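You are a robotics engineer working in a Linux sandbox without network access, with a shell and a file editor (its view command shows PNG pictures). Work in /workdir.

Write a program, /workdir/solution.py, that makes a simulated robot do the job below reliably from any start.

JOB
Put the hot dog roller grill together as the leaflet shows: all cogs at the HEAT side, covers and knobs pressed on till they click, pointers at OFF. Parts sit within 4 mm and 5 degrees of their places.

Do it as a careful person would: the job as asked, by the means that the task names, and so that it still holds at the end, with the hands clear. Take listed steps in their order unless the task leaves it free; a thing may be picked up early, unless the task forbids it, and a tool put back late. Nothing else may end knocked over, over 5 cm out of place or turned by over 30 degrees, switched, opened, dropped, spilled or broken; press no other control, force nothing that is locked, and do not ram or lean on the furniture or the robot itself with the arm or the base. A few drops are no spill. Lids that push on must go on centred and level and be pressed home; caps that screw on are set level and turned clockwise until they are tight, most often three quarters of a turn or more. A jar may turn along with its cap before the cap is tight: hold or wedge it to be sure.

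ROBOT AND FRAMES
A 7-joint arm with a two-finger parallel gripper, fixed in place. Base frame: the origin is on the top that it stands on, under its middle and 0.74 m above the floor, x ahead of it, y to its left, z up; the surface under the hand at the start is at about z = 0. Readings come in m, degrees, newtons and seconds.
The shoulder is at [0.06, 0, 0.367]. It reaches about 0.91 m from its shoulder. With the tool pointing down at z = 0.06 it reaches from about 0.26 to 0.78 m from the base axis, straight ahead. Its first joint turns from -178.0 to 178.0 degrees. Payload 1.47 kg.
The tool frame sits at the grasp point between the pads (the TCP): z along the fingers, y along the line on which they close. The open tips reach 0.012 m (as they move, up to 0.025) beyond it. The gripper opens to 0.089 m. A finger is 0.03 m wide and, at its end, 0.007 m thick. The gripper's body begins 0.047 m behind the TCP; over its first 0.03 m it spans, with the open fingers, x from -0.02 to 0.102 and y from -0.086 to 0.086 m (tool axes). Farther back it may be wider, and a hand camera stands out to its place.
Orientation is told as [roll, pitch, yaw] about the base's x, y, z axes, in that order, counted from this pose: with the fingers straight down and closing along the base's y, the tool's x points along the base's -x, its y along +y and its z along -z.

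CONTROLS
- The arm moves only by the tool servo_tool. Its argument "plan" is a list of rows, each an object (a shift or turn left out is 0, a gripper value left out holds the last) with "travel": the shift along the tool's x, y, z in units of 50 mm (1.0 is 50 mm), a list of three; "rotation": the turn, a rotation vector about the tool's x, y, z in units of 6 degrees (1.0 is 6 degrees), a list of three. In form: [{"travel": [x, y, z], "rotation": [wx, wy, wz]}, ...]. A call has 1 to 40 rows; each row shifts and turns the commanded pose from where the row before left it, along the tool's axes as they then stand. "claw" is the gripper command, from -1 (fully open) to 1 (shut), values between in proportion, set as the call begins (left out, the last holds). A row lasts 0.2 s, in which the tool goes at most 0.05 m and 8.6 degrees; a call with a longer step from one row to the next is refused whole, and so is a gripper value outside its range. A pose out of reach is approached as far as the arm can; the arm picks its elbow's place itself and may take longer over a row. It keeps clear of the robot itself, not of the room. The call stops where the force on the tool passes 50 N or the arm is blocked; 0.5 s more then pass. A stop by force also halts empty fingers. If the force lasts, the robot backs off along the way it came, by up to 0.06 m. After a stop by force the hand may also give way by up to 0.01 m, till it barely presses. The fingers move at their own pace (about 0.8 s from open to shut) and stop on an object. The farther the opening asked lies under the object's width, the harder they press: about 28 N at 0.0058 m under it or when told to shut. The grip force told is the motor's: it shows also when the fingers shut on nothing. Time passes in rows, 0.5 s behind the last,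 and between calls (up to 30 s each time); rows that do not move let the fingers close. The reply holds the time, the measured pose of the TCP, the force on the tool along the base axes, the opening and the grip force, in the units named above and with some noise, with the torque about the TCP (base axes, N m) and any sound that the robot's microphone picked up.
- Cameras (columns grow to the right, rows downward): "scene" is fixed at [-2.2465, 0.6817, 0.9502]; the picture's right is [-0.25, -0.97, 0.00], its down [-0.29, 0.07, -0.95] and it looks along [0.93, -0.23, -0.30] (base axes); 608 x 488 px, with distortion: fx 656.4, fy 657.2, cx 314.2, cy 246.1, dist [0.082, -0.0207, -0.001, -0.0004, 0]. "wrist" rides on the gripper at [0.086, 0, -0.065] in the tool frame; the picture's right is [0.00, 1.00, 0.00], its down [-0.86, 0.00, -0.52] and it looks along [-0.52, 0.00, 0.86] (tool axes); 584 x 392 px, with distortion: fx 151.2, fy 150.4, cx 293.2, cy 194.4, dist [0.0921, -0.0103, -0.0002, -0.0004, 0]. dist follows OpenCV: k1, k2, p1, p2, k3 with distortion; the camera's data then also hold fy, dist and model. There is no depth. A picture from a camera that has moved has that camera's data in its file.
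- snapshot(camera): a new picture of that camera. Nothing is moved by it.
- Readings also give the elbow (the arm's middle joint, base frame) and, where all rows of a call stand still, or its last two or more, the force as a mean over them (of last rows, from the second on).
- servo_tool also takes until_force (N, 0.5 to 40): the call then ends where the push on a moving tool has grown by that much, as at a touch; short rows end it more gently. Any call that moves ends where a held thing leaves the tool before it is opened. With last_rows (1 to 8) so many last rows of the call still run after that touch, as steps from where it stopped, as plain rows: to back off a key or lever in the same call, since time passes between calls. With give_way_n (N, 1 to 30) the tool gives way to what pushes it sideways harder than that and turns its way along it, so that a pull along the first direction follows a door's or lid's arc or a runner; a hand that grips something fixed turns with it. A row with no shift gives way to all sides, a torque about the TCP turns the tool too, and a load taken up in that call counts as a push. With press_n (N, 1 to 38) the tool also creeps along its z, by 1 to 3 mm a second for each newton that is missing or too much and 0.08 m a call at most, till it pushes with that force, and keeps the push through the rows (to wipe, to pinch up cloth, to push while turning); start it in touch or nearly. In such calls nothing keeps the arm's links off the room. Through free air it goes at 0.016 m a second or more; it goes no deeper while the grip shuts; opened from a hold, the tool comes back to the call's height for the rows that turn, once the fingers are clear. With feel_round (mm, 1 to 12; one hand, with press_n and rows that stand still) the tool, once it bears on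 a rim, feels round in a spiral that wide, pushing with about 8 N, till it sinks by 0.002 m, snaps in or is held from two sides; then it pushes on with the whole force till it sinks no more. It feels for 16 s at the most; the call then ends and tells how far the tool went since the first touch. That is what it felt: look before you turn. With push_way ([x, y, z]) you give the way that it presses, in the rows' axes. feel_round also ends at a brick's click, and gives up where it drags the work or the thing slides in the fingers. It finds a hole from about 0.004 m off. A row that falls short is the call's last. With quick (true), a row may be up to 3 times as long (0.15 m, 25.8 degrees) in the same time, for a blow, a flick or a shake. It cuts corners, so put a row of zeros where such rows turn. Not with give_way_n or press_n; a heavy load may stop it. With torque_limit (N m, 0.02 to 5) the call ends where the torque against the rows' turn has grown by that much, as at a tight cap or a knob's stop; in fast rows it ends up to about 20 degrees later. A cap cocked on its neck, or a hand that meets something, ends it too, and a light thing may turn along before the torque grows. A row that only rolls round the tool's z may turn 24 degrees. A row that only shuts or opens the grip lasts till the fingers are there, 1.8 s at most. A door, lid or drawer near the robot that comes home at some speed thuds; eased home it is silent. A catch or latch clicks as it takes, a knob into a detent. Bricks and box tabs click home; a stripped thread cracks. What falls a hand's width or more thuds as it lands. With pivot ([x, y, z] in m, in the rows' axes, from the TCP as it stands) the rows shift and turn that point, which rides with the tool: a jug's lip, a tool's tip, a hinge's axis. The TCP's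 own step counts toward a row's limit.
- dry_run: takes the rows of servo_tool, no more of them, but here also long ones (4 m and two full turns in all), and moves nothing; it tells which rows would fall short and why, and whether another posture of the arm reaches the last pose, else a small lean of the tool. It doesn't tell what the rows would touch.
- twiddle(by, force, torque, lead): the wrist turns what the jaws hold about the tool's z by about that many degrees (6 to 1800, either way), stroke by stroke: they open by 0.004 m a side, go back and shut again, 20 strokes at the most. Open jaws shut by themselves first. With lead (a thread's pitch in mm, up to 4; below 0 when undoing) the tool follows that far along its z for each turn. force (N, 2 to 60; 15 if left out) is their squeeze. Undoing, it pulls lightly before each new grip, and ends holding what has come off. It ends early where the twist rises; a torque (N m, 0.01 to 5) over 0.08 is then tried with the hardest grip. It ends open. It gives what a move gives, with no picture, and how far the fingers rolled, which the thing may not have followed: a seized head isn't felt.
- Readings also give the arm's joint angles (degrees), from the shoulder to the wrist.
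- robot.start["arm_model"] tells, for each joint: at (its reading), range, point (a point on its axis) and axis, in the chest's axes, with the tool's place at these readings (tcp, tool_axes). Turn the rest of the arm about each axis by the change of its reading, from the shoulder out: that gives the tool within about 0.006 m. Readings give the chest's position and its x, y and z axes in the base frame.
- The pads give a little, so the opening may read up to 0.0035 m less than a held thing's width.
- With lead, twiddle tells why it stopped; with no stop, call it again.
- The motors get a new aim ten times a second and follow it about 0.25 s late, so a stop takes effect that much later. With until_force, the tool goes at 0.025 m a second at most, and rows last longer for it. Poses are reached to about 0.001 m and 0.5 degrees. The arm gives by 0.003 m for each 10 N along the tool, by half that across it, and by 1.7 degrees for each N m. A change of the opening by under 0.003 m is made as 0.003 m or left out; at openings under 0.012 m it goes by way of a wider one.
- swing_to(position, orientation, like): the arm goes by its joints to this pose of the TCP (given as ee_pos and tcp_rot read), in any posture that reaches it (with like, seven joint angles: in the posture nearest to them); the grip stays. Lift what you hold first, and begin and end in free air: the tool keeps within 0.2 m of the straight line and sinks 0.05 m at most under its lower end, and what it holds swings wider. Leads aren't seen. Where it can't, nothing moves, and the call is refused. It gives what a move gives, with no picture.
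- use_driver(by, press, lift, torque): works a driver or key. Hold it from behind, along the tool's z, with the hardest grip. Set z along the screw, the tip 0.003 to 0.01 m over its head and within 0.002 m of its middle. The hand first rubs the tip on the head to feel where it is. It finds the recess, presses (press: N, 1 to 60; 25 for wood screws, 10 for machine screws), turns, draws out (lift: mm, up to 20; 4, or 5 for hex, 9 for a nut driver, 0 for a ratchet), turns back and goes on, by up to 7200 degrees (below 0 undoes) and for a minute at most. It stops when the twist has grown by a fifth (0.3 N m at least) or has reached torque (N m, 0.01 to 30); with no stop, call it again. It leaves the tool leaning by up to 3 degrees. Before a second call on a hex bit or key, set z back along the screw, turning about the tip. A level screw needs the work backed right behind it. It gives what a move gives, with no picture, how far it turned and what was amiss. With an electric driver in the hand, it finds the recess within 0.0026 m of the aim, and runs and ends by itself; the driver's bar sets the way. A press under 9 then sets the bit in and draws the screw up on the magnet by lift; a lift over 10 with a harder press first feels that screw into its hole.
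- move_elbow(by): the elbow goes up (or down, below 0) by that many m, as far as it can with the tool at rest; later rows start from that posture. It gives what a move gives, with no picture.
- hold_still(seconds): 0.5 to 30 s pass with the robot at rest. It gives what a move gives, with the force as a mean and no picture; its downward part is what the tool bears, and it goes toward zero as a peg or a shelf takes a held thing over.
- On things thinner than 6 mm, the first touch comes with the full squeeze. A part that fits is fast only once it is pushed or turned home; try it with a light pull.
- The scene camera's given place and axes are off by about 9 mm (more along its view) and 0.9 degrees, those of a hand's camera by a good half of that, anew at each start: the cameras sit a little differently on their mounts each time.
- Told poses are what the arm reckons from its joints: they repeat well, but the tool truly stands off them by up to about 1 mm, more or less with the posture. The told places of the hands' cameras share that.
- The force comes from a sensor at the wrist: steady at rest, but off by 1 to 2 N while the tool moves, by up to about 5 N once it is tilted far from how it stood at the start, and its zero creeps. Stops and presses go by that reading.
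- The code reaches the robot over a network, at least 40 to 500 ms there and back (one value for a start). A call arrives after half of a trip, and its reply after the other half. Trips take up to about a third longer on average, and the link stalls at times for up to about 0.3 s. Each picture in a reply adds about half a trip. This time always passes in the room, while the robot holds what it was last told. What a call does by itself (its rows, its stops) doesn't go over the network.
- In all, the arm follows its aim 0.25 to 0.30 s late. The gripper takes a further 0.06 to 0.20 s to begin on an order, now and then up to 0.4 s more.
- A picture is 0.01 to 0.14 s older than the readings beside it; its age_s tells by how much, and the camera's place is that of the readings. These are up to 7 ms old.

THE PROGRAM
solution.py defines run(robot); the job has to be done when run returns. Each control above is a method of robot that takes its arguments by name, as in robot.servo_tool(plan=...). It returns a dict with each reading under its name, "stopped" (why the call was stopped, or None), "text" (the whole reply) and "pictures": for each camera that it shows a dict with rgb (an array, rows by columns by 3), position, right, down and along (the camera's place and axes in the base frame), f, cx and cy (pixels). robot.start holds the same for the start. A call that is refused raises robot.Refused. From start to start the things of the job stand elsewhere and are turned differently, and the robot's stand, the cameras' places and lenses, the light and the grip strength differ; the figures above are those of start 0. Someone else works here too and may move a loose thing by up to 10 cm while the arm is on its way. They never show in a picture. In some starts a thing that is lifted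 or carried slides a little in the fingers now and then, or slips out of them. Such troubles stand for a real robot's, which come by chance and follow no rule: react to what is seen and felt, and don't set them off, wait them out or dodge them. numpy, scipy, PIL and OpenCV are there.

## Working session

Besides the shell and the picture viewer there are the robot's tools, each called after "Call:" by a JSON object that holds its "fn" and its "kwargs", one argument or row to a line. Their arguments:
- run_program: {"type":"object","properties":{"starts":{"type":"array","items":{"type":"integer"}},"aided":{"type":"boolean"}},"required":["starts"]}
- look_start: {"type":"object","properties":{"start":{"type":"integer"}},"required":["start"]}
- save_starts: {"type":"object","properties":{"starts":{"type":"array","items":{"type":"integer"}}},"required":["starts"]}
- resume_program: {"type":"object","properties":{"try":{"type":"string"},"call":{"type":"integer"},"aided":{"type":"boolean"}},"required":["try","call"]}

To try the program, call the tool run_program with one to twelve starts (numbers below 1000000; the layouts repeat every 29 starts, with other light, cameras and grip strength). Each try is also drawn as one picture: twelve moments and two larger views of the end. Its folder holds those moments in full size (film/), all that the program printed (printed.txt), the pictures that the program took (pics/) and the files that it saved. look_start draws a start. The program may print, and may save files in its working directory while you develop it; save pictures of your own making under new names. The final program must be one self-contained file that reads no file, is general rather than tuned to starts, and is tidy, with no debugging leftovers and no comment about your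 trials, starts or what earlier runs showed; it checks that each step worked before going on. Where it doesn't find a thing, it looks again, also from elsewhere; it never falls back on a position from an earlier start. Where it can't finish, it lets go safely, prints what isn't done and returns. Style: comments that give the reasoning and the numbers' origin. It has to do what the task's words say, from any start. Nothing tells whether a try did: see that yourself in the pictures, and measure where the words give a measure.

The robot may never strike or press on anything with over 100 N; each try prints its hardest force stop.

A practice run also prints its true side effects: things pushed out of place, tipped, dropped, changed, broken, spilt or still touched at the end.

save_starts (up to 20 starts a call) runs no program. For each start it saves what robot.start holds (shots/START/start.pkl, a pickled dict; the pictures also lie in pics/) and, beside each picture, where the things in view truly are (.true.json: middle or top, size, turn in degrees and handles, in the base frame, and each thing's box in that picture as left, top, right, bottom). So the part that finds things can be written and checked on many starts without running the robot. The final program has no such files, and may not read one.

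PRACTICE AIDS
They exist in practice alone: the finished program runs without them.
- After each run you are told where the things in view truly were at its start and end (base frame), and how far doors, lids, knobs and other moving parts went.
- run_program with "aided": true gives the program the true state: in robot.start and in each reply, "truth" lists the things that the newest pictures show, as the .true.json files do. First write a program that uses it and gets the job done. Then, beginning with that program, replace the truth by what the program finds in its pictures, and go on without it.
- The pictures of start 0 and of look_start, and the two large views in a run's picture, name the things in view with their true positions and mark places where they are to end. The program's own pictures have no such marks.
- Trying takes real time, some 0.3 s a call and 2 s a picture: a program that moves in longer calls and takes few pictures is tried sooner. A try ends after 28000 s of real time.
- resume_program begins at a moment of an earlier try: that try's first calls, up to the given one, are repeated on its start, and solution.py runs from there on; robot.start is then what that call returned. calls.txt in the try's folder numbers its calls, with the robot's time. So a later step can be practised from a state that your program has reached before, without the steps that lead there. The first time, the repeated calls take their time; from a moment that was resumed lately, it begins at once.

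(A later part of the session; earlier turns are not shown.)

```bash
cd /workdir && sed -n 1,420p src/g_job.py
```

```text
# ---------------------------------------------------------------- the job

# The leaflet's steps in their order, with each part's pose on the grill.
STEPS = ([(PAN, frame(0, 0.03, 0.05))]
         + [(ROLLER, frame(0.0004, y * MM, 0.086)) for y in (102, 66, 30, -6, -42)]
         + [(COVER, frame(x, 0.03, 0.1, 90)) for x in (-0.12, 0.12)]
         + [(KNOB, frame(x, -0.108, 0.0504, 90)) for x in (-0.085, 0.085)])


class Job:
    def __init__(self, robot):
        self.arm = Arm(robot)
        self.room = None
        self.held = None        # (kind, its pose in the tool's frame)
        self.view = None        # the latest one
        self.focus = None       # where to look first if something goes wrong
        self.lost = None        # where a part was lost last
        self.surveys = 0

    @property
    def wanted(self):
        """The kinds of the parts that aren't in yet."""
        return [kind for kind, _ in STEPS[len(self.room.placed) if self.room else 0:]]

    def missing(self, kind):
        return len(self.room.lying(kind)) < self.wanted.count(kind)

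    # ------------------------------------------------------------ looking

    def look(self):
        self.view = self.arm.look()
        return self.view

    def look_from(self, pose):
        """A view from high up, before the room is known."""
        self.arm.glide(pose)
        self.arm.servo(pose)
        return self.look()

    def views_from(self, poses):
        """The views from those of some poses that the hand gets to."""
        for pose in poses:
            with contextlib.suppress(Trouble):
                self.travel(pose)
                yield self.look()

    def begin(self, attempt):
        """Find the grill, calibrate the camera on it, and map the table."""
        arm = self.arm
        arm.mount[:] = np.eye(4)
        arm.servo(at_height(arm.aim, 0.4))
        views = [self.look_from(hand_pose(0.36, polar(arm.aim)[1] + (0, 40, -40)[attempt], 0.4, 0, 10))]
        bearing = polar(spot_grill(views))[1] + 8 * attempt
        views += [self.look_from(hand_pose(0.42, bearing + turn, 0.36, 0, 20)) for turn in (45, -45, 0)]
        grill, share = find_grill(views[-1], spot_grill(views), 60, range(0, 360, 30))
        print('first', share)  # DEV
        if share > 0.55:
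            r, bearing = polar(grill)
            close = [self.look_from(hand_pose(max(r, 0.28), bearing, 0.24, roll)) for roll in (-100, 0, 100)]
            grill, share = calibrate(close, views, grill)
            print('grill', grill[:2, 3].round(4), round(heading(grill[:, 0]), 1), round(share, 2), (arm.mount[:3, 3] / MM).round(1), Rotation.from_matrix(arm.mount[:3, :3]).as_rotvec(degrees=True).round(2))  # DEV
            _pk.dump((grill, arm.mount), open('cal.pkl', 'wb'))  # DEV
        if share < 0.7:
            raise Trouble('the grill is not to be seen')
        self.room = Room(views + close, grill)
        self.room.take_stock(views + close, self.wanted)

    def survey(self, around=None, fallen=False):
        """Look over the table in reach, or round a pose, from other places each time. A fallen
        part is also looked for on top of other things."""
        room = self.room
        points = np.dstack([room.ground.points[..., :2], room.heights()])[::8, ::8].reshape(-1, 3)
        middle, reach = (SHOULDER, 0.86) if around is None else (around[:3, 3], 0.2)
        points = points[(distance(points, *room.table) < 0)
                        & (np.linalg.norm((points - middle)[:, :2], axis=1) < reach)]
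        self.surveys += 1
        poses = vantages(room, self.view, points, *((0.28, 6) if around is None else (0.22, 4)), self.surveys)
        print('  survey', around is None, [tuple(float(x) for x in stance(T)[[0, 1, 3]].round(2)) for T in poses])  # DEV
        views = list(self.views_from(poses))
        kind, goal = STEPS[len(room.placed)]
        strays = room.stray(views, kind, goal, middle) if fallen and self.missing(kind) else ()
        room.take_stock(views, self.wanted, middle, reach + 0.1, strays)

    def refind_grill(self):
        """It stands loose, so it may have been moved."""
        room = self.room
        r, bearing = polar(room.grill)
        self.travel(hand_pose(max(r, 0.28), bearing, 0.28))
        view, screens = self.look(), room.fitted()
        grill, share = fit([view], grill_edges, room.grill, (3, 3, 0, 0, 0, 1), (4, 3, 2), screens)
        print('  refind grill', ((inv(room.grill) @ grill)[:3, 3] / MM).round(1), round(share, 2))  # DEV
        if share < 0.8:
            found, better = find_grill(view, room.grill, 110, (-30, 0, 30))
            if better > share + 0.1:
                grill = fit([view], grill_edges, at_height(found, 0), (5, 5, 0, 0, 0, 1))[0]
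        if np.any(np.greater(apart(grill, room.grill), (0.002, 0.7))):
            room.grill = grill

    def local_grill(self, view):
        """The grill as a close view shows it; a part in that view shares its errors."""
        room = self.room
        screens = room.fitted() + ([(view.tool @ self.held[1], self.held[0].bulk)] if self.held else [])
        grill, share = fit([view], grill_edges, room.grill, (1, 1, 0.5, 0, 0, 0.2), screens=screens)
        shown = sum(len(P) for _, P, _ in visible_edges(view, grill_edges, room.grill, screens))
        print('  local grill', ((inv(room.grill) @ grill)[:3, 3] / MM).round(1), round(heading((inv(room.grill) @ grill)[:, 0]), 2), round(share, 2), shown)  # DEV
        if shown > 40 and share < 0.45:
            raise Trouble('the grill is not where it was')
        return grill

    def refind(self, kind, pose, views):
        """Settle a loose part on close views; whoever else works here may have moved it."""
        plain = on_table(kind, pose)
        screens = self.room.screens() if plain else []
        found, share = locate(kind, views, pose, screens)
        print('  refind', ((inv(pose) @ found)[:3, 3] / MM).round(1), round(heading((inv(pose) @ found)[:, 0]), 1), round(found[2, 2], 1), round(share, 2), self.err(kind, found))  # DEV
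        if share > (kind.likely - 0.1 if plain else 0.7):
            pose[:] = kind.refine(found, views, screens)
        elif plain:
            self.give_up(pose)
        return share

    def give_up(self, pose):
        self.room.forget(pose)
        self.room.mirages.append(pose)
        raise Trouble('it is not where it was seen')

    def measure_grip(self, view):
        """See how the part sits in the fingers, in which it may slide."""
        kind, grip = self.held
        pose, share = kind.in_hand(view, view.tool @ grip, self.room.screens() + self.room.fitted())
        new = inv(view.tool) @ pose
        print('  grip', ((new[:3, 3] - grip[:3, 3]) / MM).round(1), Rotation.from_matrix(new[:3, :3] @ grip[:3, :3].T).as_rotvec(degrees=True).round(1), round(share, 2), self.err(kind, pose, view.tool))  # DEV
        if share > 0.4:
            self.held = kind, new

    # ------------------------------------------------------------ moving

    def load(self, sag=True):
        """Points through what the hand holds, in the tool's frame."""
        if not self.held:
            return np.zeros((0, 3))
        kind, grip = self.held
        return apply(grip, filled(kind.bulk - np.outer([sag, 0], [0, 0, kind.sag]), 0.02))

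    def way_out(self, points):
        """Where to go up from; what lies under the stand's plate is drawn out first."""
        start = self.arm.aim
        ways = [(0, start)]
        for yaw, length in itertools.product(range(0, 360, 45), (0.02, 0.05)):
            way = frame(yaw=heading(start[:, 0]) + yaw)[:3, 0]
            ways.append((3 + 30 * length, shifted(start, way * length)))
        best, least = start, np.inf
        for cost, T in sorted(ways, key=first):
            if cost < least:
                poses = np.vstack([sweep(start, T)[1:], sweep(T, aloft(T))])
                cost += min(strains(aloft(T))[self.arm.flipped], 20) + crowding(self.room, poses, points, 0.008)
                if cost < least:
                    best, least = T, cost
        return best

    def travel(self, target):
        """Go to a pose, in the posture that suits it; a change of posture counts 1."""
        arm = self.arm
        costs = strains(target)
        if costs[not arm.flipped] + 1 < costs[arm.flipped]:
            points = np.vstack([hand_points(round(arm.gap, 3)), self.load(), [[0, 0, TIP]]])
            entry = best_gate(self.room, arm.aim if arm.flipped else target, points)
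            if self.held and not arm.flipped:
                # Lower down, the gate's lean would line up joints 5 and 7.
                self.go(moved(at_height(arm.aim, entry[2, 3]), *stance(entry)[[0, 1, 3]]))
            self.go(entry)
            arm.flip_wrist()
        self.go(target)

    def go(self, target):
        """Leave and arrive upright. Low down, the last stretch ends at a touch."""
        arm, room = self.arm, self.room
        hand = hand_points(round(arm.gap, 3))
        start = self.way_out(np.vstack([hand, self.load(sag=False)]))
        if start is not arm.aim:
            print('  draw out', ((start - arm.aim)[:3, 3] / MM).round())  # DEV
            arm.servo(start, 0.01)
        # The tips stand 8 mm beyond the hand's points.
        points = np.vstack([hand, self.load(), [[0, 0, TIP]]])
        routes = list(high_routes(start, target))
        if self.held and not arm.flipped:
            routes += low_routes(room, start, target, points, self.load())
        way = best_route(room, routes, points, arm.flipped)
        if self.held: print('  route', way and [(float(round(polar(T)[0], 2)), round(polar(T)[1]), round(T[2, 3] / MM)) for T in way])  # DEV
        for pose in way:
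            distance, angle = apart(arm.aim, pose)
            if angle > 1 or np.hypot(*(pose - arm.aim)[:2, 3]) > 0.005:
                arm.glide(pose)
            elif distance > 0.0005:
                arm.servo(pose, 0.02 if self.held else 0.03)
        arm.servo(target, **({'step': 0.005, 'until_force': 8} if arm.aim[2, 3] > target[2, 3] + 0.002 else {}))
        if np.any(np.greater(apart(arm.tool, target), (0.005, 2))):
            raise Trouble('the arm met something')

    def touch(self, target, depth=0.006):
        """Bring the shut fingers down onto something that should be at a tool pose, or at most
        some depth lower. Returns how much higher it is; the pads and the arm give by 1 mm."""
        self.arm.servo(raised(target, -depth), 0.002, until_force=3)
        return self.arm.tool[2, 3] - target[2, 3] + 0.001

    # ------------------------------------------------------------ picking

    def sound(self, pose):
        """Feel how high a roller under the hand lies. In the cradle it looks much as it does
        on the table, 10 mm lower."""
        arm, over = self.arm, self.arm.aim
        along = np.clip((over - pose)[:2, 3] @ pose[:2, 0], -0.07, 0.07)
        target = fingertip(over, apply(pose, [along, 0, 0]) + [0, 0, ROLLER.top])
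        arm.fingers(0)
        arm.servo(raised(target, 0.025))
        high = self.touch(target, 0.018)
        arm.servo(over)
        print('  sounded', round(high / MM, 1), self.err(ROLLER, raised(pose, high)))  # DEV
        if high < -0.015:
            self.give_up(pose)
        pose[2, 3] += high

    def approach(self, kind, pose, plan, again=True):
        """Go over a part and see exactly how it lies. Returns the move that plan makes of that."""
        arm = self.arm
        self.focus = pose
        self.travel(raised(pose @ plan(pose).grasp, 0.1))
        views = [self.look()]
        share = self.refind(kind, pose, views)
        if kind is ROLLER:
            self.sound(pose)
        move = plan(pose)
        print('  plan', move.how, _f(stance(pose @ move.grasp), 2), _f(stance((self.room.grill if move.how == 'fit' else BASE) @ move.end @ move.grasp), 2))  # DEV
        arm.fingers(0 if move.how == 'drag' else kind.opening)
        if np.any(np.greater(apart(arm.aim, raised(pose @ move.grasp, 0.1)), (0.03, 20))):
            self.travel(raised(pose @ move.grasp, 0.1))
        arm.servo(raised(pose @ move.grasp, 0.035))
        before = pose.copy()
        # If it has been moved since the first view, only half of the edges agree.
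        moved_on = self.refind(kind, pose, [self.look()] + views) < 0.65 * share
        turned = apart(before, pose)[1] > 25
        if again and (moved_on or turned):
            return self.approach(kind, pose, plan, again=False)
        if turned:
            raise Trouble('it is not clear how it lies')
        arm.servo(raised(pose @ move.grasp, 0.03))
        return move

    def take(self, kind, pose, grasp):
        arm, room = self.arm, self.room
        target = pose @ grasp
        room.forget(pose)
        room.note_support(kind, pose)
        room.failures.append(target)
        arm.servo(target, 0.005, until_force=5)
        if apart(arm.tool, target)[0] > 0.003:
            raise Trouble('the fingers met something')
        arm.fingers(0)
        if abs(arm.gap - kind.span(grasp)) > 0.003:
            room.mirages.append(pose)
            arm.fingers(kind.opening)
            raise Trouble('the fingers missed it')
        room.failures.pop()
        arm.width = kind.span(grasp)
        # The fingers have centred the part between them.
        self.held = kind, inv(grasp) @ frame(z=target[2, 3] - arm.tool[2, 3])
        arm.servo(raised(arm.aim, 0.02), 0.005)
        self.measure_grip(self.look())

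    def drag(self, pose, move):
        """4 N let the pads' rubber take a part along."""
        arm = self.arm
        self.room.failures.append(pose @ move.grasp)    # for the case that it stays put
        self.touch(pose @ move.grasp)
        arm.servo(shifted(arm.aim, (move.end - pose)[:3, 3]), 0.006,
                  press_n=4, push_way=arm.down, give_way_n=10)
        arm.servo(raised(arm.aim, 0.045))
        pose[:] = move.end

    # ------------------------------------------------------------ putting in

    def let_go(self):
        self.arm.fingers(self.held[0].release)
        self.held = None
        self.arm.servo(raised(self.arm.aim, 0.045), 0.01)

    def park(self, spot):
        """Set the held part down on the table."""
        kind, grip = self.held
        self.focus = spot
        # Should the way there fail, the next try takes another spot.
        self.room.failures.append(spot @ inv(grip))
        self.travel(raised(spot @ inv(grip), 0.035))
        self.room.failures.pop()
        self.arm.servo(raised(spot @ inv(grip), -0.012), 0.002, until_force=4)
        self.let_go()
        self.room.loose.append((kind, spot))

    def flip(self, spot):
        """Turn the held cover over."""
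        up, down = somersault(spot)
        for pose in up:
            self.arm.servo(pose, 0.02)
        for pose in down:
            self.arm.servo(pose, 0.006)
        self.let_go()
        self.room.loose.append((COVER, spot))

    def lower_in(self, end):
        """Lower the held part onto its place."""
        arm, room = self.arm, self.room
        kind = self.held[0]

        def place(grill):
            return grill @ end @ inv(self.held[1])

        self.focus = room.grill
        self.travel(raised(place(room.grill), kind.hover + 0.003))
        # A roller has the least play, 3 mm along its axis.
        for shift in (0, 1.2, -1.2):
            if shift:
                arm.servo(raised(place(room.grill), kind.hover + 0.003))
            view = self.look()
            self.measure_grip(view)
            grill = self.local_grill(view)
            target = shifted(place(grill), (grill @ end)[:3, 0] * shift * MM)
            arm.servo(raised(target, kind.hover))
            arm.clicked = False
            arm.servo(raised(target, -0.005), 0.002, until_force=6, give_way_n=2)
            print('  touch at', ((inv(grill) @ arm.tool - inv(grill) @ target)[:3, 3] / MM).round(1), round(apart(arm.tool, target)[1], 1))  # DEV
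            if arm.tool[2, 3] - target[2, 3] < kind.seated:
                return
        room.failures.append(target)
        raise Trouble('it does not go in')

    def press_home(self, forces):
        for force in forces:
            if not self.arm.clicked:
                self.arm.press(force)

    def feel(self, kind, goal, ways):
        """Press on a part's top with the shut fingers. Returns how much too high it is."""
        arm, room = self.arm, self.room
        top = apply(room.grill @ goal, [0, 0, kind.top])
        target = min((fingertip(room.grill @ end @ grasp, top) for _, grasp, end in ways),
                     key=lambda T: stand(room, T, 0))
        arm.fingers(0)
        self.travel(raised(target, 0.025))
        high = self.touch(target)
        if kind.clicks and high < 0.004:
            self.press_home((18, 26, 34))
        arm.servo(raised(arm.aim, 0.03))
        if abs(high) > 0.0015 or kind.clicks: print('  felt', round(high / MM, 1), arm.clicked)  # DEV
        return high

    def inspect(self, kind, goal):
        """A part's place on the grill and its pose there, as seen from above the spot where it
        was let go or else from two others."""
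        room = self.room
        marks = apply(room.grill @ goal, corners(kind.bulk))
        for view in self.views_from([aloft(self.arm.aim)] + vantages(room, self.view, marks, 0.19, 2, self.surveys)):
            place = self.local_grill(view) @ goal
            pose = kind.as_fitted(view, place, room.fitted())
            if pose is not None:
                return place, pose
        raise Trouble('it is not in its place')

    def put_in(self, goal, end, ways):
        kind = self.held[0]
        self.lower_in(end)
        if kind.clicks:
            # Knobs click by 18 N and covers by 24; from 28 on they slide in the fingers.
            self.press_home((14, 20, 26))
        self.let_go()
        self.check(kind, goal, ways)

    def check(self, kind, goal, ways):
        """Tick off a part that is right in its place. One that isn't counts as loose again."""
        arm, room = self.arm, self.room
        place, pose = self.inspect(kind, goal)
        print('  RESULT', kind.name, arm.clicked, ((inv(place) @ pose)[:3, 3] / MM).round(1), round(heading((inv(place) @ pose)[:, 0]), 1), self.err(kind, room.grill @ goal))  # DEV
        good = down = np.all(np.less(apart(pose, place), (0.003, 3.8)))
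        if good and kind.clicks and not arm.clicked:
            down = abs(self.feel(kind, goal, ways)) < 0.003
            good = arm.clicked
        elif good and kind is ROLLER:
            # An axle may hang on a block, 14 mm up.
            good = abs(self.feel(kind, goal, ways)) < 0.003
        if good:
            room.placed.append((kind, goal))
            arm.clicked = False
            return
        room.loose.append((kind, pose))
        if kind is COVER and down:
            # A cover that has fallen onto its back looks the same, but does not click.
            self.turn_over(pose)

    # ------------------------------------------------------------ the steps

    def set_aside(self):
        kind, grip = self.held
        for spot in free_spots(self.room, kind, self.arm.tool @ grip):
            if stand(self.room, raised(spot, 0.01) @ inv(grip), kind.release) < 8:
                return self.park(spot)
        raise Trouble('there is no room to set it down')

    def recover(self, kind):
        """Get the hand free and up, and look until all parts of a kind are accounted for."""
        arm, room = self.arm, self.room
        at_grill = fallen = self.focus is room.grill
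        if self.held and arm.width:
            self.set_aside()
        elif self.held:
            _drop(self)  # DEV
            self.focus = self.lost = frame(*kind.middle(arm.tool @ self.held[1]))
            self.held, fallen = None, True
            arm.fingers(0)
        if at_grill:
```

```bash
cd /workdir && sed -n 420,520p src/g_job.py; cat dbg.py
```

```text
        if at_grill:
            self.refind_grill()
        last = room.grill if self.lost is None else self.lost
        for around, fallen in ((self.focus, fallen), (None, False), (last, True)):
            self.survey(around, fallen and around is not None)
            if not self.missing(kind):
                break

    def handle(self, kind, pose, plan):
        """Make the move that plan has for a part; for 'fit', as far as taking it."""
        move = self.approach(kind, pose, plan)
        if move.how == 'drag':
            self.drag(pose, move)
        else:
            self.take(kind, pose, move.grasp)
        if move.how == 'park':
            self.park(move.end)
        elif move.how == 'flip':
            self.flip(move.end)
        return move

    def turn_over(self, pose):
        for _ in range(3):
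            move = self.handle(COVER, pose, functools.partial(way_over, self.room))
            pose = move.end
            if move.how == 'flip':
                break

    def step(self):
        """One move toward fitting the next part."""
        room, self.focus = self.room, None
        kind, goal = STEPS[len(room.placed)]
        ways = ways_in(room, kind, goal)
        if not ways:
            raise Trouble('the hand cannot get to its place')
        if not room.lying(kind):
            raise Trouble('it is not to be seen')
        # One that lies on the grill or on top of others is in the way, so it goes first.
        pose = min(room.lying(kind), key=lambda T: (-max(kind.middle(T)[2], 0.026),
                                                    best_way(room, kind, T, ways)[0]))
        move = self.handle(kind, pose, functools.partial(next_move, room, kind, ways=ways))
        if move.how == 'fit':
            self.put_in(goal, move.end, ways)

    def work(self):
        """Go through the steps; a part is given up after 12 moves that didn't fit it."""
        troubled, tries = False, collections.Counter()
        while self.wanted and tries[len(self.wanted)] < (12 if self.room else 3):
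            kind = self.wanted[0]
            tries[len(self.wanted)] += 1
            print('==', kind.name, 11 - len(self.wanted))  # DEV
            try:
                if not self.room:
                    self.begin(tries[len(STEPS)] - 1)
                elif troubled:
                    self.recover(kind)
                troubled = False
                self.step()
            except (Trouble, self.arm.robot.Refused, ValueError) as trouble:
                # A fit raises ValueError where a picture gives it nothing to go on.
                print(f'Trouble with the {kind.name}: {trouble}.')
                if isinstance(trouble, ValueError): print('EXC', __import__('traceback').format_exc())  # DEV
                troubled = True

    def retire(self):
        """Let go of what is held, and lift the hand clear."""
        arm = self.arm
        with contextlib.suppress(Trouble, arm.robot.Refused):
            if self.held and arm.width:
                self.set_aside()
        with contextlib.suppress(Trouble, arm.robot.Refused):
            if self.held and arm.width:
                arm.servo(at_height(arm.aim, 0.02), 0.005, until_force=4)
                self.let_go()
            self.held = None
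            if self.room:
                r, bearing = polar(arm.aim)
                self.travel(hand_pose(np.clip(r, 0.3, 0.55), bearing, 0.24))

    def err(self, kind, pose, axes=None):  # DEV
        return _err(self.arm.robot, kind, pose, axes)  # DEV


def run(robot):
    job = Job(robot)
    job.work()
    job.retire()
    if job.wanted:
        print('Not done:', ', '.join(kind.name for kind in job.wanted))
    if job.room:  # DEV
        job.travel(hand_pose(max(polar(job.room.grill)[0], 0.3), polar(job.room.grill)[1], 0.24))  # DEV
        _final(job)  # DEV


# ==== development only
import pickle as _pk, time as _tm, builtins as _bi
_lines=[]
def print(*a): _lines.append(' '.join(str(x) for x in a))
def wrap(d): return (d+180)%360-180
def _f(v,n=1,s=1): return '['+' '.join(f'{x*s:.{n}f}' for x in v)+']'
class Rec:
    def __init__(s,r):
        s._r=r; s.start=r.start; s.Refused=r.Refused; s.log=[('start',{},r.start)]; s.truth=r.start.get('truth')
    def __getattr__(s,n):
        def f(**k):
            try: out=getattr(s._r,n)(**k)
            except s.Refused as e:
                s.log.append((n,k,str(e))); print(f'  #{len(s.log)-1} {n} REFUSED',e); raise
            s.log.append((n,k,out))
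            if out.get('truth'): s.truth=out['truth']
            kk=' '.join(f"{a[:5]}={len(b) if a=='plan' else (round(b,2) if isinstance(b,float) else b)}" for a,b in k.items() if a not in('position','orientation','like'))
            if n=='snapshot': print(f'  #{len(s.log)-1} snap')
            elif 'ee_pos' in out:
                known=('time_s','ee_pos','tcp_rot','force','moment','finger_gap','grasp_force','joint angles','elbow','chest position','chest axes','text','pictures','truth','stopped','mean force')
                st=(out['stopped'] or '').replace('the force on the tool changed by as much as was asked','TOUCH').split('; the commanded')[0]
                print(f'  #{len(s.log)-1} {n[:5]}',kk,'t%.0f'%out['time_s'],_f(out['ee_pos'],1,1000),_f(out['tcp_rot']),'F'+_f(out['force']),'M'+_f(out['moment'],2),'g%.1f'%(out['finger_gap']*1000),'q'+_f(out['joint angles'],0),st,{a:b for a,b in out.items() if a not in known and not a.startswith(('joints allow','stopped in'))} or '')
            else: print(f'  #{len(s.log)-1} {n}',out.get('text','')[:300])
            return out
        return f
_run=run
def run(robot):
    r=Rec(robot)
    try: _run(r)
    finally:
        _pk.dump(r.log,open('log.pkl','wb'))
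        print('cpu',_tm.process_time())
        open('trace.txt','w').write('\n'.join(_lines)+'\n')
def _err(r,kind,pose,axes=None):
    """truth minus estimate, in the part's (or given) axes"""
    T=[t for t in (r.truth or []) if t['name']==kind.name]
    if not T: return ''
    c=apply(pose,kind.bulk.mean(0))
    t=min(T,key=lambda t:np.linalg.norm(np.array(t['centre'])-c))
    R=(pose if axes is None else axes)[:3,:3]
    a=wrap(t['yaw']+(90 if kind in(COVER,KNOB) else 0)-heading(pose[:,0])); per={PAN:90,COVER:180}.get(kind,360); a=(a+per/2)%per-per/2
    return 'TRUE'+_f(R.T@(np.array(t['centre'])-c),1,1000)+f' yaw{a:.1f} tilt{t["tilt"]}'
def _drop(job):
    arm=job.arm; k,g=job.held; p=(arm.tool@g)[:3,3]; arm.robot.hold_still(seconds=1); arm.look()
    T=sorted([t for t in arm.robot.truth or [] if t['name']==k.name],key=lambda t:np.hypot(*(t['centre']-p)[:2]))
    print('  DROPPED',k.name,'from',_f(p,0,1000),'grill frame',_f(apply(inv(job.room.grill),p),0,1000),[(t['centre'],t['yaw'],t['tilt'],t['foot_top_z']) for t in T[:2]])
def _final(job):
    job.arm.look(); T=job.arm.robot.truth or []
    g=[t for t in T if t['name']=='roller grill']
    if not g: return
    G=frame(*g[0]['centre'][:2],0,g[0]['yaw']); out=[]; bad=0
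    for kind,goal in STEPS:
        c=kind.middle(G@goal); C=[t for t in T if t['name']==kind.name]
        if not C: out.append('?'); bad+=1; continue
        t=min(C,key=lambda t:np.linalg.norm(t['centre']-c)); d=(t['centre']-c)*1000
        per={PAN:90,COVER:180}.get(kind,360); a=(t['yaw']-g[0]['yaw']+per/2)%per-per/2
        bad+=np.linalg.norm(d)>3.5 or abs(a)>4 or d[2]>0.9
        out.append(f'{np.linalg.norm(d):.0f}/{a:.0f}')
    print('FINAL','BAD' if bad else 'ok',' '.join(out))
```

```bash
cd /workdir && cat src/f_plan.py
```

```text
# ---------------------------------------------------------------- planning

CARRY = 0.175       # at this height of the TCP a held part clears the grill by 2 cm


def aloft(T):
    return raised(T, max(CARRY - T[2, 3], 0))


@functools.cache
def hand_points(gap):
    """Points (tool frame) through the hand, with 2 mm to spare. The fingers' last 8 mm
    are left out, which come close to what a part lies on by design."""
    half = gap / 2 / MM
    camera = apply(frame(0.086, 0, -0.065) @ tilt(about_y=-31),
                   filled(box((-19, 19), (-19, 19), (-25, 2)), 0.02))
    boxes = [box((-22, 22), (-56, 56), (-77, -45)), box((-38, 38), (-56, 56), (-200, -75)),  # body
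             box((-60, 85), (-20, 20), (-124, -82)),                    # the camera's bracket
             box((-14, 14), (-55 - 0.76 * half, 55 + 0.76 * half), (-75, -33))]     # knuckles
    for s in (-1, 1):
        boxes += [box((-15, 15), (s * half, s * (half + 8)), (-5, 17)),
                  box((-16, 16), (s * half, s * (half + 16)), (-35, -5))]
    return np.vstack([camera] + [filled(b, 0.02) for b in boxes])


def strains(T):
    """Costs for how near a pose is to the arm's limits, in its usual posture and with the
    wrist flipped; infinite beyond them."""
    r, bearing, z, roll, lean, side = stance(T)
    out, up = wrist(T)
    cost = 2 * (roll / 160) ** 4 + np.hypot(lean, 1.5 * side) / 10
    usual = flipped = np.inf
    # Joint 6 gets from 0.134 to 0.649 m from the shoulder, past which it rises from a low pose.
    far, near = np.hypot(out, up), np.hypot(out, max(up, 0))
    if abs(roll) < 160 and near > 0.136 and far < 0.643:
        usual = cost + 3 * ramp(far, 0.618, 0.643) ** 2 + 9 * ramp(near, 0.156, 0.136) ** 2
    # Flipping uses up most of the range of joints 1 and 7 to one side. The forearm meets the
    # column if the tool's axis passes it at under 0.135 m.
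    if -150 < roll < 40 and bearing < 50 and r < 0.5 and z < 0.22 and np.hypot(lean, side) < 21 and out > 0.06:
        flipped = cost + 4 + 5 * ramp(out, 0.085, 0.06) ** 2 + 3 * ramp(roll, 20, 40)
    return usual, flipped


def strain(T):
    """The same for the usual posture alone."""
    return strains(T)[0]


def crowding(room, poses, points, margin, but=None):
    """A cost for how far within a margin the points that ride with the tool, and the
    forearm, come to things in any of some poses; infinite if they touch."""
    points = apply(np.asarray(poses), points)
    gaps = [distance(points, T, b).min() for T, b in room.obstacles() if T is not but]
    gaps.append(distance(np.vstack([forearm(T) for T in poses]),
                         room.leaflet, LEAFLET_BOX).min() - 0.055)
    if min(gaps) < 0:
        return np.inf
    # Walls stand right behind some of the table's edges, so it goes beyond them only if it must.
    overhang = max(1 + distance(points, *room.table).max() / 0.015, 0)
    return 4 * np.sum(np.maximum(1 - np.array(gaps) / margin, 0) ** 2) + min(4 * overhang ** 2, 25 + overhang)


def stand(room, T, gap, but=None):
    """The cost of going down to a tool pose and working there."""
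    cost, hand = min(strains(T)), apply(T, hand_points(gap))
    tips = apply(T, corners(box((-15, 15), (-7 - gap / 2 / MM, 7 + gap / 2 / MM), (25, 25))))
    # The arm's own guard keeps the hand 70 mm from the shoulder's upright.
    inmost = np.linalg.norm(hand[:, :2] - SHOULDER[:2], axis=1).min()
    if cost == np.inf or inmost < 0.07 or min(tips[:, 2].min(), hand[:, 2].min() - 0.002) < 0.0015:
        return np.inf
    cost += 9 * ramp(inmost, 0.08, 0.07) ** 2
    cost += sum(6 for F in room.failures if np.all(np.less(apart(F, T), (0.015, 8))))
    return cost + crowding(room, [raised(T, dz) for dz in (0, 0.04, 0.08, 0.12)],
                           hand_points(gap), 0.015, but)


def easiest(room, kind, pose, grasp, gap, but=None):
    """The cost of a grasp on a part at a pose, and the likeness of the part that suits it best."""
    return min(((stand(room, pose @ like @ grasp, gap, but), like) for like in kind.likenesses),
               key=first)


def ways_in(room, kind, goal):
    """For each grasp that can put a part at its goal: (cost, grasp, its pose on the grill)."""
    ways, stray = [], max(room.lying(kind), key=lambda T: T[2, 3], default=None)
    for grasp, cost in kind.grasps():
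        more, like = easiest(room, kind, room.grill @ goal, grasp, kind.release, stray)
        if more < np.inf:
            ways.append((cost + more, grasp, goal @ like))
    return sorted(ways, key=first)


def best_way(room, kind, pose, ways):
    """The cheapest of some ways for a part that lies at a pose, with the pick's cost added."""
    best = (np.inf, None, None)
    for cost, grasp, end in ways:
        if cost < best[0]:
            more, like = easiest(room, kind, pose, grasp, kind.opening, pose)
            best = min(best, (cost + more, like @ grasp, end @ inv(like)), key=first)
    return best


def is_free(room, kind, spot, but):
    """Whether a spot has bare table and room for the fingers, but for the part itself."""
    patch = apply(spot, filled(kind.bulk + np.outer([-1, 1], [0.025, 0.025, 0]), 0.01))
    bare = room.ground.read(room.ground.bare.view(np.uint8), patch) > 0
    bare |= distance(patch, but, kind.bulk) < 0.015
    return bare.all() and all(distance(patch, *o).min() > 0 for o in room.obstacles() if o[0] is not but)


def free_spots(room, kind, pose):
    """Poses on bare table in easy reach for a part that is at a pose, the nearest first."""
    spots = [frame(*hand_pose(r, bearing, 0)[:2, 3], kind.heights[0], yaw)
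             for r in np.arange(0.3, 0.66, 0.05) for bearing in range(-110, 111, 5)
             for yaw in range(0, 360, 30)]
    spots.sort(key=lambda T: np.linalg.norm(T[:2, 3] - pose[:2, 3]))
    return (spot for spot in spots if distance(spot[:3, 3], *room.table) < -0.12 and is_free(room, kind, spot, pose))


def picks(room, kind, pose, limit=np.inf):
    """The best of the grasps that can take a part at a pose for less than some cost."""
    grasps = [(cost + stand(room, pose @ like @ grasp, kind.opening, pose), like @ grasp)
              for grasp, cost in kind.grasps() for like in kind.likenesses]
    grasps.sort(key=first)
    return [grasp for cost, grasp in grasps if cost < min(grasps[0][0] + 2, limit)]


def fingertip(T, point):
    """The tool as it is turned in T, with the lowest edge of its shut fingers at a point."""
    edge = [-0.015, -0.007] * np.clip(T[2, :2] / 0.1, -1, 1)
    return shifted(T, point - apply(T, [*edge, TIP]))


# What to do with a part: 'fit' it, 'park' it on the table, 'drag' it there, or 'flip' it.
Move = collections.namedtuple('Move', 'how grasp end')


def way_round(room, kind, pose, ways, cost):
    """For a part that goes in only at some cost as it lies: a spot from which it goes in better.
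    The detour itself counts 6."""
    gain = cost - ways[0][0] - 6
    grasps = picks(room, kind, pose, gain) if gain > 0 else []
    for bound in (6, gain) if gain > 6 else (6,):
        for spot in free_spots(room, kind, pose) if grasps else ():
            grasp = next((g for g in grasps if stand(room, spot @ g, kind.opening, pose) < bound), None)
            if grasp is not None and best_way(room, kind, spot, ways)[0] < ways[0][0] + bound:
                return Move('park', grasp, spot)


def way_up(room, pose):
    """For a knob that has fallen over: take it with the hand pitched one way and set it down
    pitched the other. It drops upright from 45 degrees; from its head that takes two goes."""
    middle, fallen = KNOB.middle(pose), np.degrees(np.arccos(max(pose[2, 2], -1)))
    sides = range(0, 360, 15) if fallen > 150 else [heading(pose[:, 2])]
    options = []
    # The camera limits the pitch to -30 degrees, the wrist to 55.
    for side, sign, pitch in itertools.product(sides, (1, -1), (-30, -15, 0, 15, 35, 55)):
        # The tips reach 8 mm past its middle, and stay over what it lies on.
        tool = frame(*middle, side + 90 + 90 * sign) @ pinch(0, 0, 0, pitch) @ frame(z=0.008)
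        lowest = middle[2] - 0.008 * np.cos(np.radians(pitch)) - corner_drop(pitch) * MM
        tool = raised(tool, max(apply(pose, KNOB.body)[:, 2].min() + 0.0025 - lowest, 0))
        last = np.clip(pitch + sign * fallen, -30, 55)
        left = fallen - abs(last - pitch)
        cost = stand(room, tool, KNOB.opening, pose) + left / 10 + 10 * (left > 42)
        options.append((cost, inv(pose) @ tool, last))
    cost, grasp, last = min(options, key=first)
    for spot in free_spots(room, KNOB, pose) if cost < np.inf else ():
        r, bearing = polar(spot)
        end = hand_pose(r, bearing, 0, 0, last) @ inv(grasp)
        end = shifted(end, spot[:3, 3] - KNOB.middle(end))
        end = raised(end, -min(apply(end, KNOB.body)[:, 2].min(),
                               apply(end @ grasp, [[-0.015, 0, TIP], [0.015, 0, TIP]])[:, 2].min() - 0.002))
        if (last < 0 or r > 0.48) and stand(room, end @ grasp, KNOB.opening, pose) < 9:
            return Move('park', grasp, end)


def way_flat(room, pose):
    """For a cover on its edge: set it down leaning 36 degrees; from 28 on it tips over."""
    upper = frame(z=0.008) @ tilt(about_x=-90 * np.sign(pose[2, 1]))
    grasp = min((upper @ like @ pinch(-14, 0, 3, pitch) for like in COVER.likenesses for pitch in (0, 15)),
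                key=lambda g: stand(room, pose @ g, COVER.opening, pose))
    for spot in free_spots(room, COVER, pose) if stand(room, pose @ grasp, COVER.opening, pose) < np.inf else ():
        end = COVER.lie(*spot[:3, 3], frame(yaw=heading(spot[:, 0])) @ tilt(about_x=36) @ inv(upper) @ frame(z=0.008))
        if stand(room, raised(end, 0.01) @ grasp, COVER.span(grasp), pose) < 15:
            return Move('park', grasp, end)


# A cover is turned over end for end. It is taken by its end with the camera as low as it can be.
END_GRASP = pinch(-82, 0, 2.5 + corner_drop(-30), -30)


def somersault(pose):
    """Tool poses that turn over a cover held by END_GRASP, in the place where it lies. The hand
    pitches until the cover leans 12 degrees past upright, with its free end on the table. Then it
    goes down in an arc round that end, and the cover swivels between the pads."""
    hinge = pose @ frame(-0.104)

    def tool(slope, pitch):
        # The middle of the patch that the pads touch, on the cover and on the fingers.
        held = apply(hinge @ tilt(about_y=-slope), [0.194, 0, 0.005])
        T = pose @ pinch(0, 0, 0, pitch)
        return shifted(T, held - apply(T, [0.006, 0, TIP - 0.005]))

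    down = [tool(*step) for step in ((78, 72), (67, 72), (56, 65), (43, 50), (25, 25), (4, 0))]
    return [raised(pose @ END_GRASP, 0.21), raised(down[0], 0.025)], down


def way_over(room, pose):
    """For a cover on its back: turn it over, if need be after moving it to where that can be done."""
    def cost(spot):
        up, down = somersault(spot)
        # The wrist has the most room when the cover points at the robot.
        return (stand(room, spot @ END_GRASP, COVER.opening, pose) + abs(stance(spot @ END_GRASP)[3]) / 3
                + max(map(strain, up + down)) + crowding(room, up + down, hand_points(COVER.width), 0.03, pose))

    spot = min((pose @ like for like in COVER.likenesses), key=cost)
    if on_table(COVER, pose) and cost(spot) < 35:
        return Move('flip', inv(pose) @ spot @ END_GRASP, spot)
    grasps = picks(room, COVER, pose)
    for bound in (17, 30):
        for spot in free_spots(room, COVER, pose):
            if min(cost(spot @ like) for like in COVER.likenesses) < bound:
                for grasp in grasps:
                    if stand(room, spot @ grasp, COVER.opening, pose) < bound:
                        return Move('park', grasp, spot)
    raise Trouble('there is no room to turn it over')


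def drag_tools(room, kind, pose):
    """The best few (cost, tool pose) for pressing on a part's top. A lean lengthens the reach,
    and beside the grill the hand has to be square with it."""
    rise = kind.top - kind.bulk.mean(0)[2] if upright(pose) else 0.015
    tools = []
    for along in (0, -0.07, 0.07) if kind.size[0] > 0.18 else (0,):
        top = shifted(pose, kind.middle(pose) - pose[:3, 3] + along * pose[:3, 0] + [0, 0, rise])
        r, bearing = polar(top)
        square = (bearing - heading(room.grill[:, 0])) % 90
        for way in itertools.product((0, -90, 90, *(square + np.arange(-180, 180, 90))),
                                     (0, -15, 15, -30, 25, 35, -45, 45), (0, -15, 15, -30, 30)):
            T = fingertip(hand_pose(r, bearing, 0, *way), top[:3, 3])
            tools.append((stand(room, T, 0, pose) + 50 * abs(along), T))
    return sorted(tools, key=first)[:12]


def way_to_drag(room, kind, pose):
    """For a part that the fingers can't get round, too far out or too close to something:
    they press on its top and slide it to where they can."""
    tools, marks = drag_tools(room, kind, pose), filled(kind.bulk, 0.02)
    level = kind.lie(*kind.foot(pose), frame(yaw=heading(pose[:, 0])))
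    grasps = [like @ grasp for grasp, _ in kind.grasps() for like in kind.likenesses]
    options = []
    for length, turn in itertools.product((0.05, 0.09, 0.13, 0.17, 0.21), range(-165, 181, 15)):
        by = -length * frame(yaw=polar(pose)[1] + turn)[:3, 0]
        swept = apply(np.linspace(pose, shifted(pose, by), 8), marks)
        gaps = np.min([distance(swept, *o) for o in room.obstacles() if o[0] is not pose], 0)
        if gaps.min() > min(gaps[0].min(), 0) - 0.002 and 0.24 < polar(shifted(pose, by))[0] < 0.7:
            # What isn't bare, and is neither known nor in its shade, may be the cradle.
            unknown = ((gaps > 0.02) & (distance(swept, pose, kind.bulk) > 0.015)
                       & (room.ground.read(room.ground.bare.view(np.uint8), swept) == 0))
            options.append((length + abs(turn) / 5000 + 2 * unknown.mean(), by))
    for bound, (_, by) in itertools.product((12, 40), sorted(options, key=first)):
        cost, tool = min(((cost + stand(room, shifted(T, by), 0, pose), T) for cost, T in tools), key=first)
        if cost < bound + 3 and any(stand(room, shifted(level, by) @ grasp, kind.opening, pose) < bound
                                    for grasp in grasps[::1 + len(grasps) // 40]):
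            if all(stand(room, shifted(tool, k * by), 0, pose) < np.inf for k in (0.25, 0.5, 0.75)):
                return Move('drag', inv(pose) @ tool, shifted(pose, by))


def next_move(room, kind, pose, ways):
    if kind in (KNOB, COVER) and not upright(pose):
        move = (way_up if kind is KNOB else way_flat)(room, pose)
    else:
        cost, grasp, end = best_way(room, kind, pose, ways)
        if not (on_table(kind, pose) and is_level(pose)):
            cost = np.inf       # it is laid on the table first, where it can be seen exactly
        move = way_round(room, kind, pose, ways, cost) or (cost < np.inf and Move('fit', grasp, end))
    move = move or way_to_drag(room, kind, pose)
    if not move:
        raise Trouble('the fingers cannot get at it')
    return move


def vantages(room, view, points, height, count, variant):
    """Hand poses that between them show the most of some points, from near by and more than
    once. Each variant has other poses to choose from."""
    poses = [hand_pose(r + 0.033 * (variant % 3), bearing + 5 * variant % 12, height, roll + 20 * (variant % 4))
             for r in np.arange(0.2, 0.61, 0.1) for bearing in range(-120, 120, 12) for roll in (-120, -30, 60)]
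    screens = room.screens() + room.fitted()
    merit = np.array([v.sees(points, screens) * ramp(np.linalg.norm(points - v.eye[:3, 3], axis=1), 2.4 * height, height)
                      for v in map(view.imagined, poses)])
    need, chosen = np.ones(len(points)), []
    while len(chosen) < count and merit.any():
        k = np.argmax(merit @ need)
        if strain(poses[k]) + crowding(room, [poses[k]], hand_points(OPEN), 0.03) < 3:
            chosen.append(poses[k])
            need *= 1 - 0.9 * merit[k]
        merit[k] = 0
    return sorted(chosen, key=lambda T: polar(T)[1])


def best_gate(room, inner, points):
    """The pose of the gate with the most room near a pose that has the wrist flipped."""
    _, bearing, _, roll, _, _ = stance(inner)

    def cost(at):
        sagged = [raised(pose, -0.005) for pose, _ in gate(at, roll)]
        return abs(at - bearing) / 30 + crowding(room, sagged, points, 0.02)

    best = min(np.minimum(bearing + np.arange(-60, 61, 15), 49), key=cost)
    if cost(best) == np.inf:
        raise Trouble('there is no room to flip the wrist')
    return gate(best, roll)[0][0]


def best_route(room, routes, points, flipped):
    """Of some (cost, waypoints), the waypoints that are cheapest with crowding added. One that
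    passes the limits above is a last resort: they keep a little inside the arm's true ones."""
    best, least = None, np.inf
    for cost, way in sorted(routes, key=first):
        if cost < least:
            poses = np.vstack([sweep(*leg) for leg in itertools.pairwise(way)])
            cost += crowding(room, poses, points, 0.02)
        if cost < least:
            cost += 100 * sum(strains(T)[flipped] == np.inf for T in poses)
        if cost < least:
            best, least = way, cost
    if not best:
        raise Trouble('the way is blocked')
    return best


def high_routes(A, B):
    """The direct way at carrying height or above, and ways by an arc nearer to the robot
    or higher up. They cost more than any low route."""
    A, B = aloft(A), aloft(B)
    yield 60, [A, B]
    for r, z in itertools.product((0.45, 0.36, 0.28), (CARRY, 0.24, 0.34)):
        arc = [hand_pose(r, s[1], z, s[3]) for s in (stance(A), stance(B))]
        yield 60.5 + 10 * (z - CARRY), [A, *arc, B]


def low_routes(room, A, B, points, load):
    """Ways for a part, whose points are the load, that keep low and over bare table for as
    long as they can, so that little harm is done if it slips."""
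    heights = room.heights()
    a, b = stance(A), stance(B)
    vias = itertools.product(np.arange(0.25, 0.66, 0.1), np.linspace(a[1], b[1], 5), (a[3], b[3]))
    for corners_ in [[A, B]] + [[A, moved(B, *via), B] for via in vias]:
        legs = [sweep(*leg) for leg in itertools.pairwise(corners_)]
        poses = np.vstack(legs)
        at = apply(poses, points)
        needed = poses[:, 2, 3] + (room.ground.read(heights, at) + 0.015 - at[..., 2]).max(1)
        # It goes up only once, just before it has to.
        low, high = max(needed[0], A[2, 3]), max(needed.max(), A[2, 3], B[2, 3])
        k = np.argmax(np.append(needed[1:] > low + 0.004, True))
        ends = np.cumsum([len(leg) for leg in legs]) - 1
        way = ([at_height(poses[i], low) for i in [0, *ends[ends < k], k]]
               + [at_height(poses[i], high) for i in [k, *ends[ends > k]]])
        at = apply(poses, load)
        travel = np.linalg.norm(np.diff(at, axis=0), axis=-1).mean(1)
        under = room.ground.read(heights, at[1:]).mean(1) - heights.min()
        yield 5 * np.sum(travel * (1 + 60 * under + (np.arange(len(travel)) >= k))), way
```

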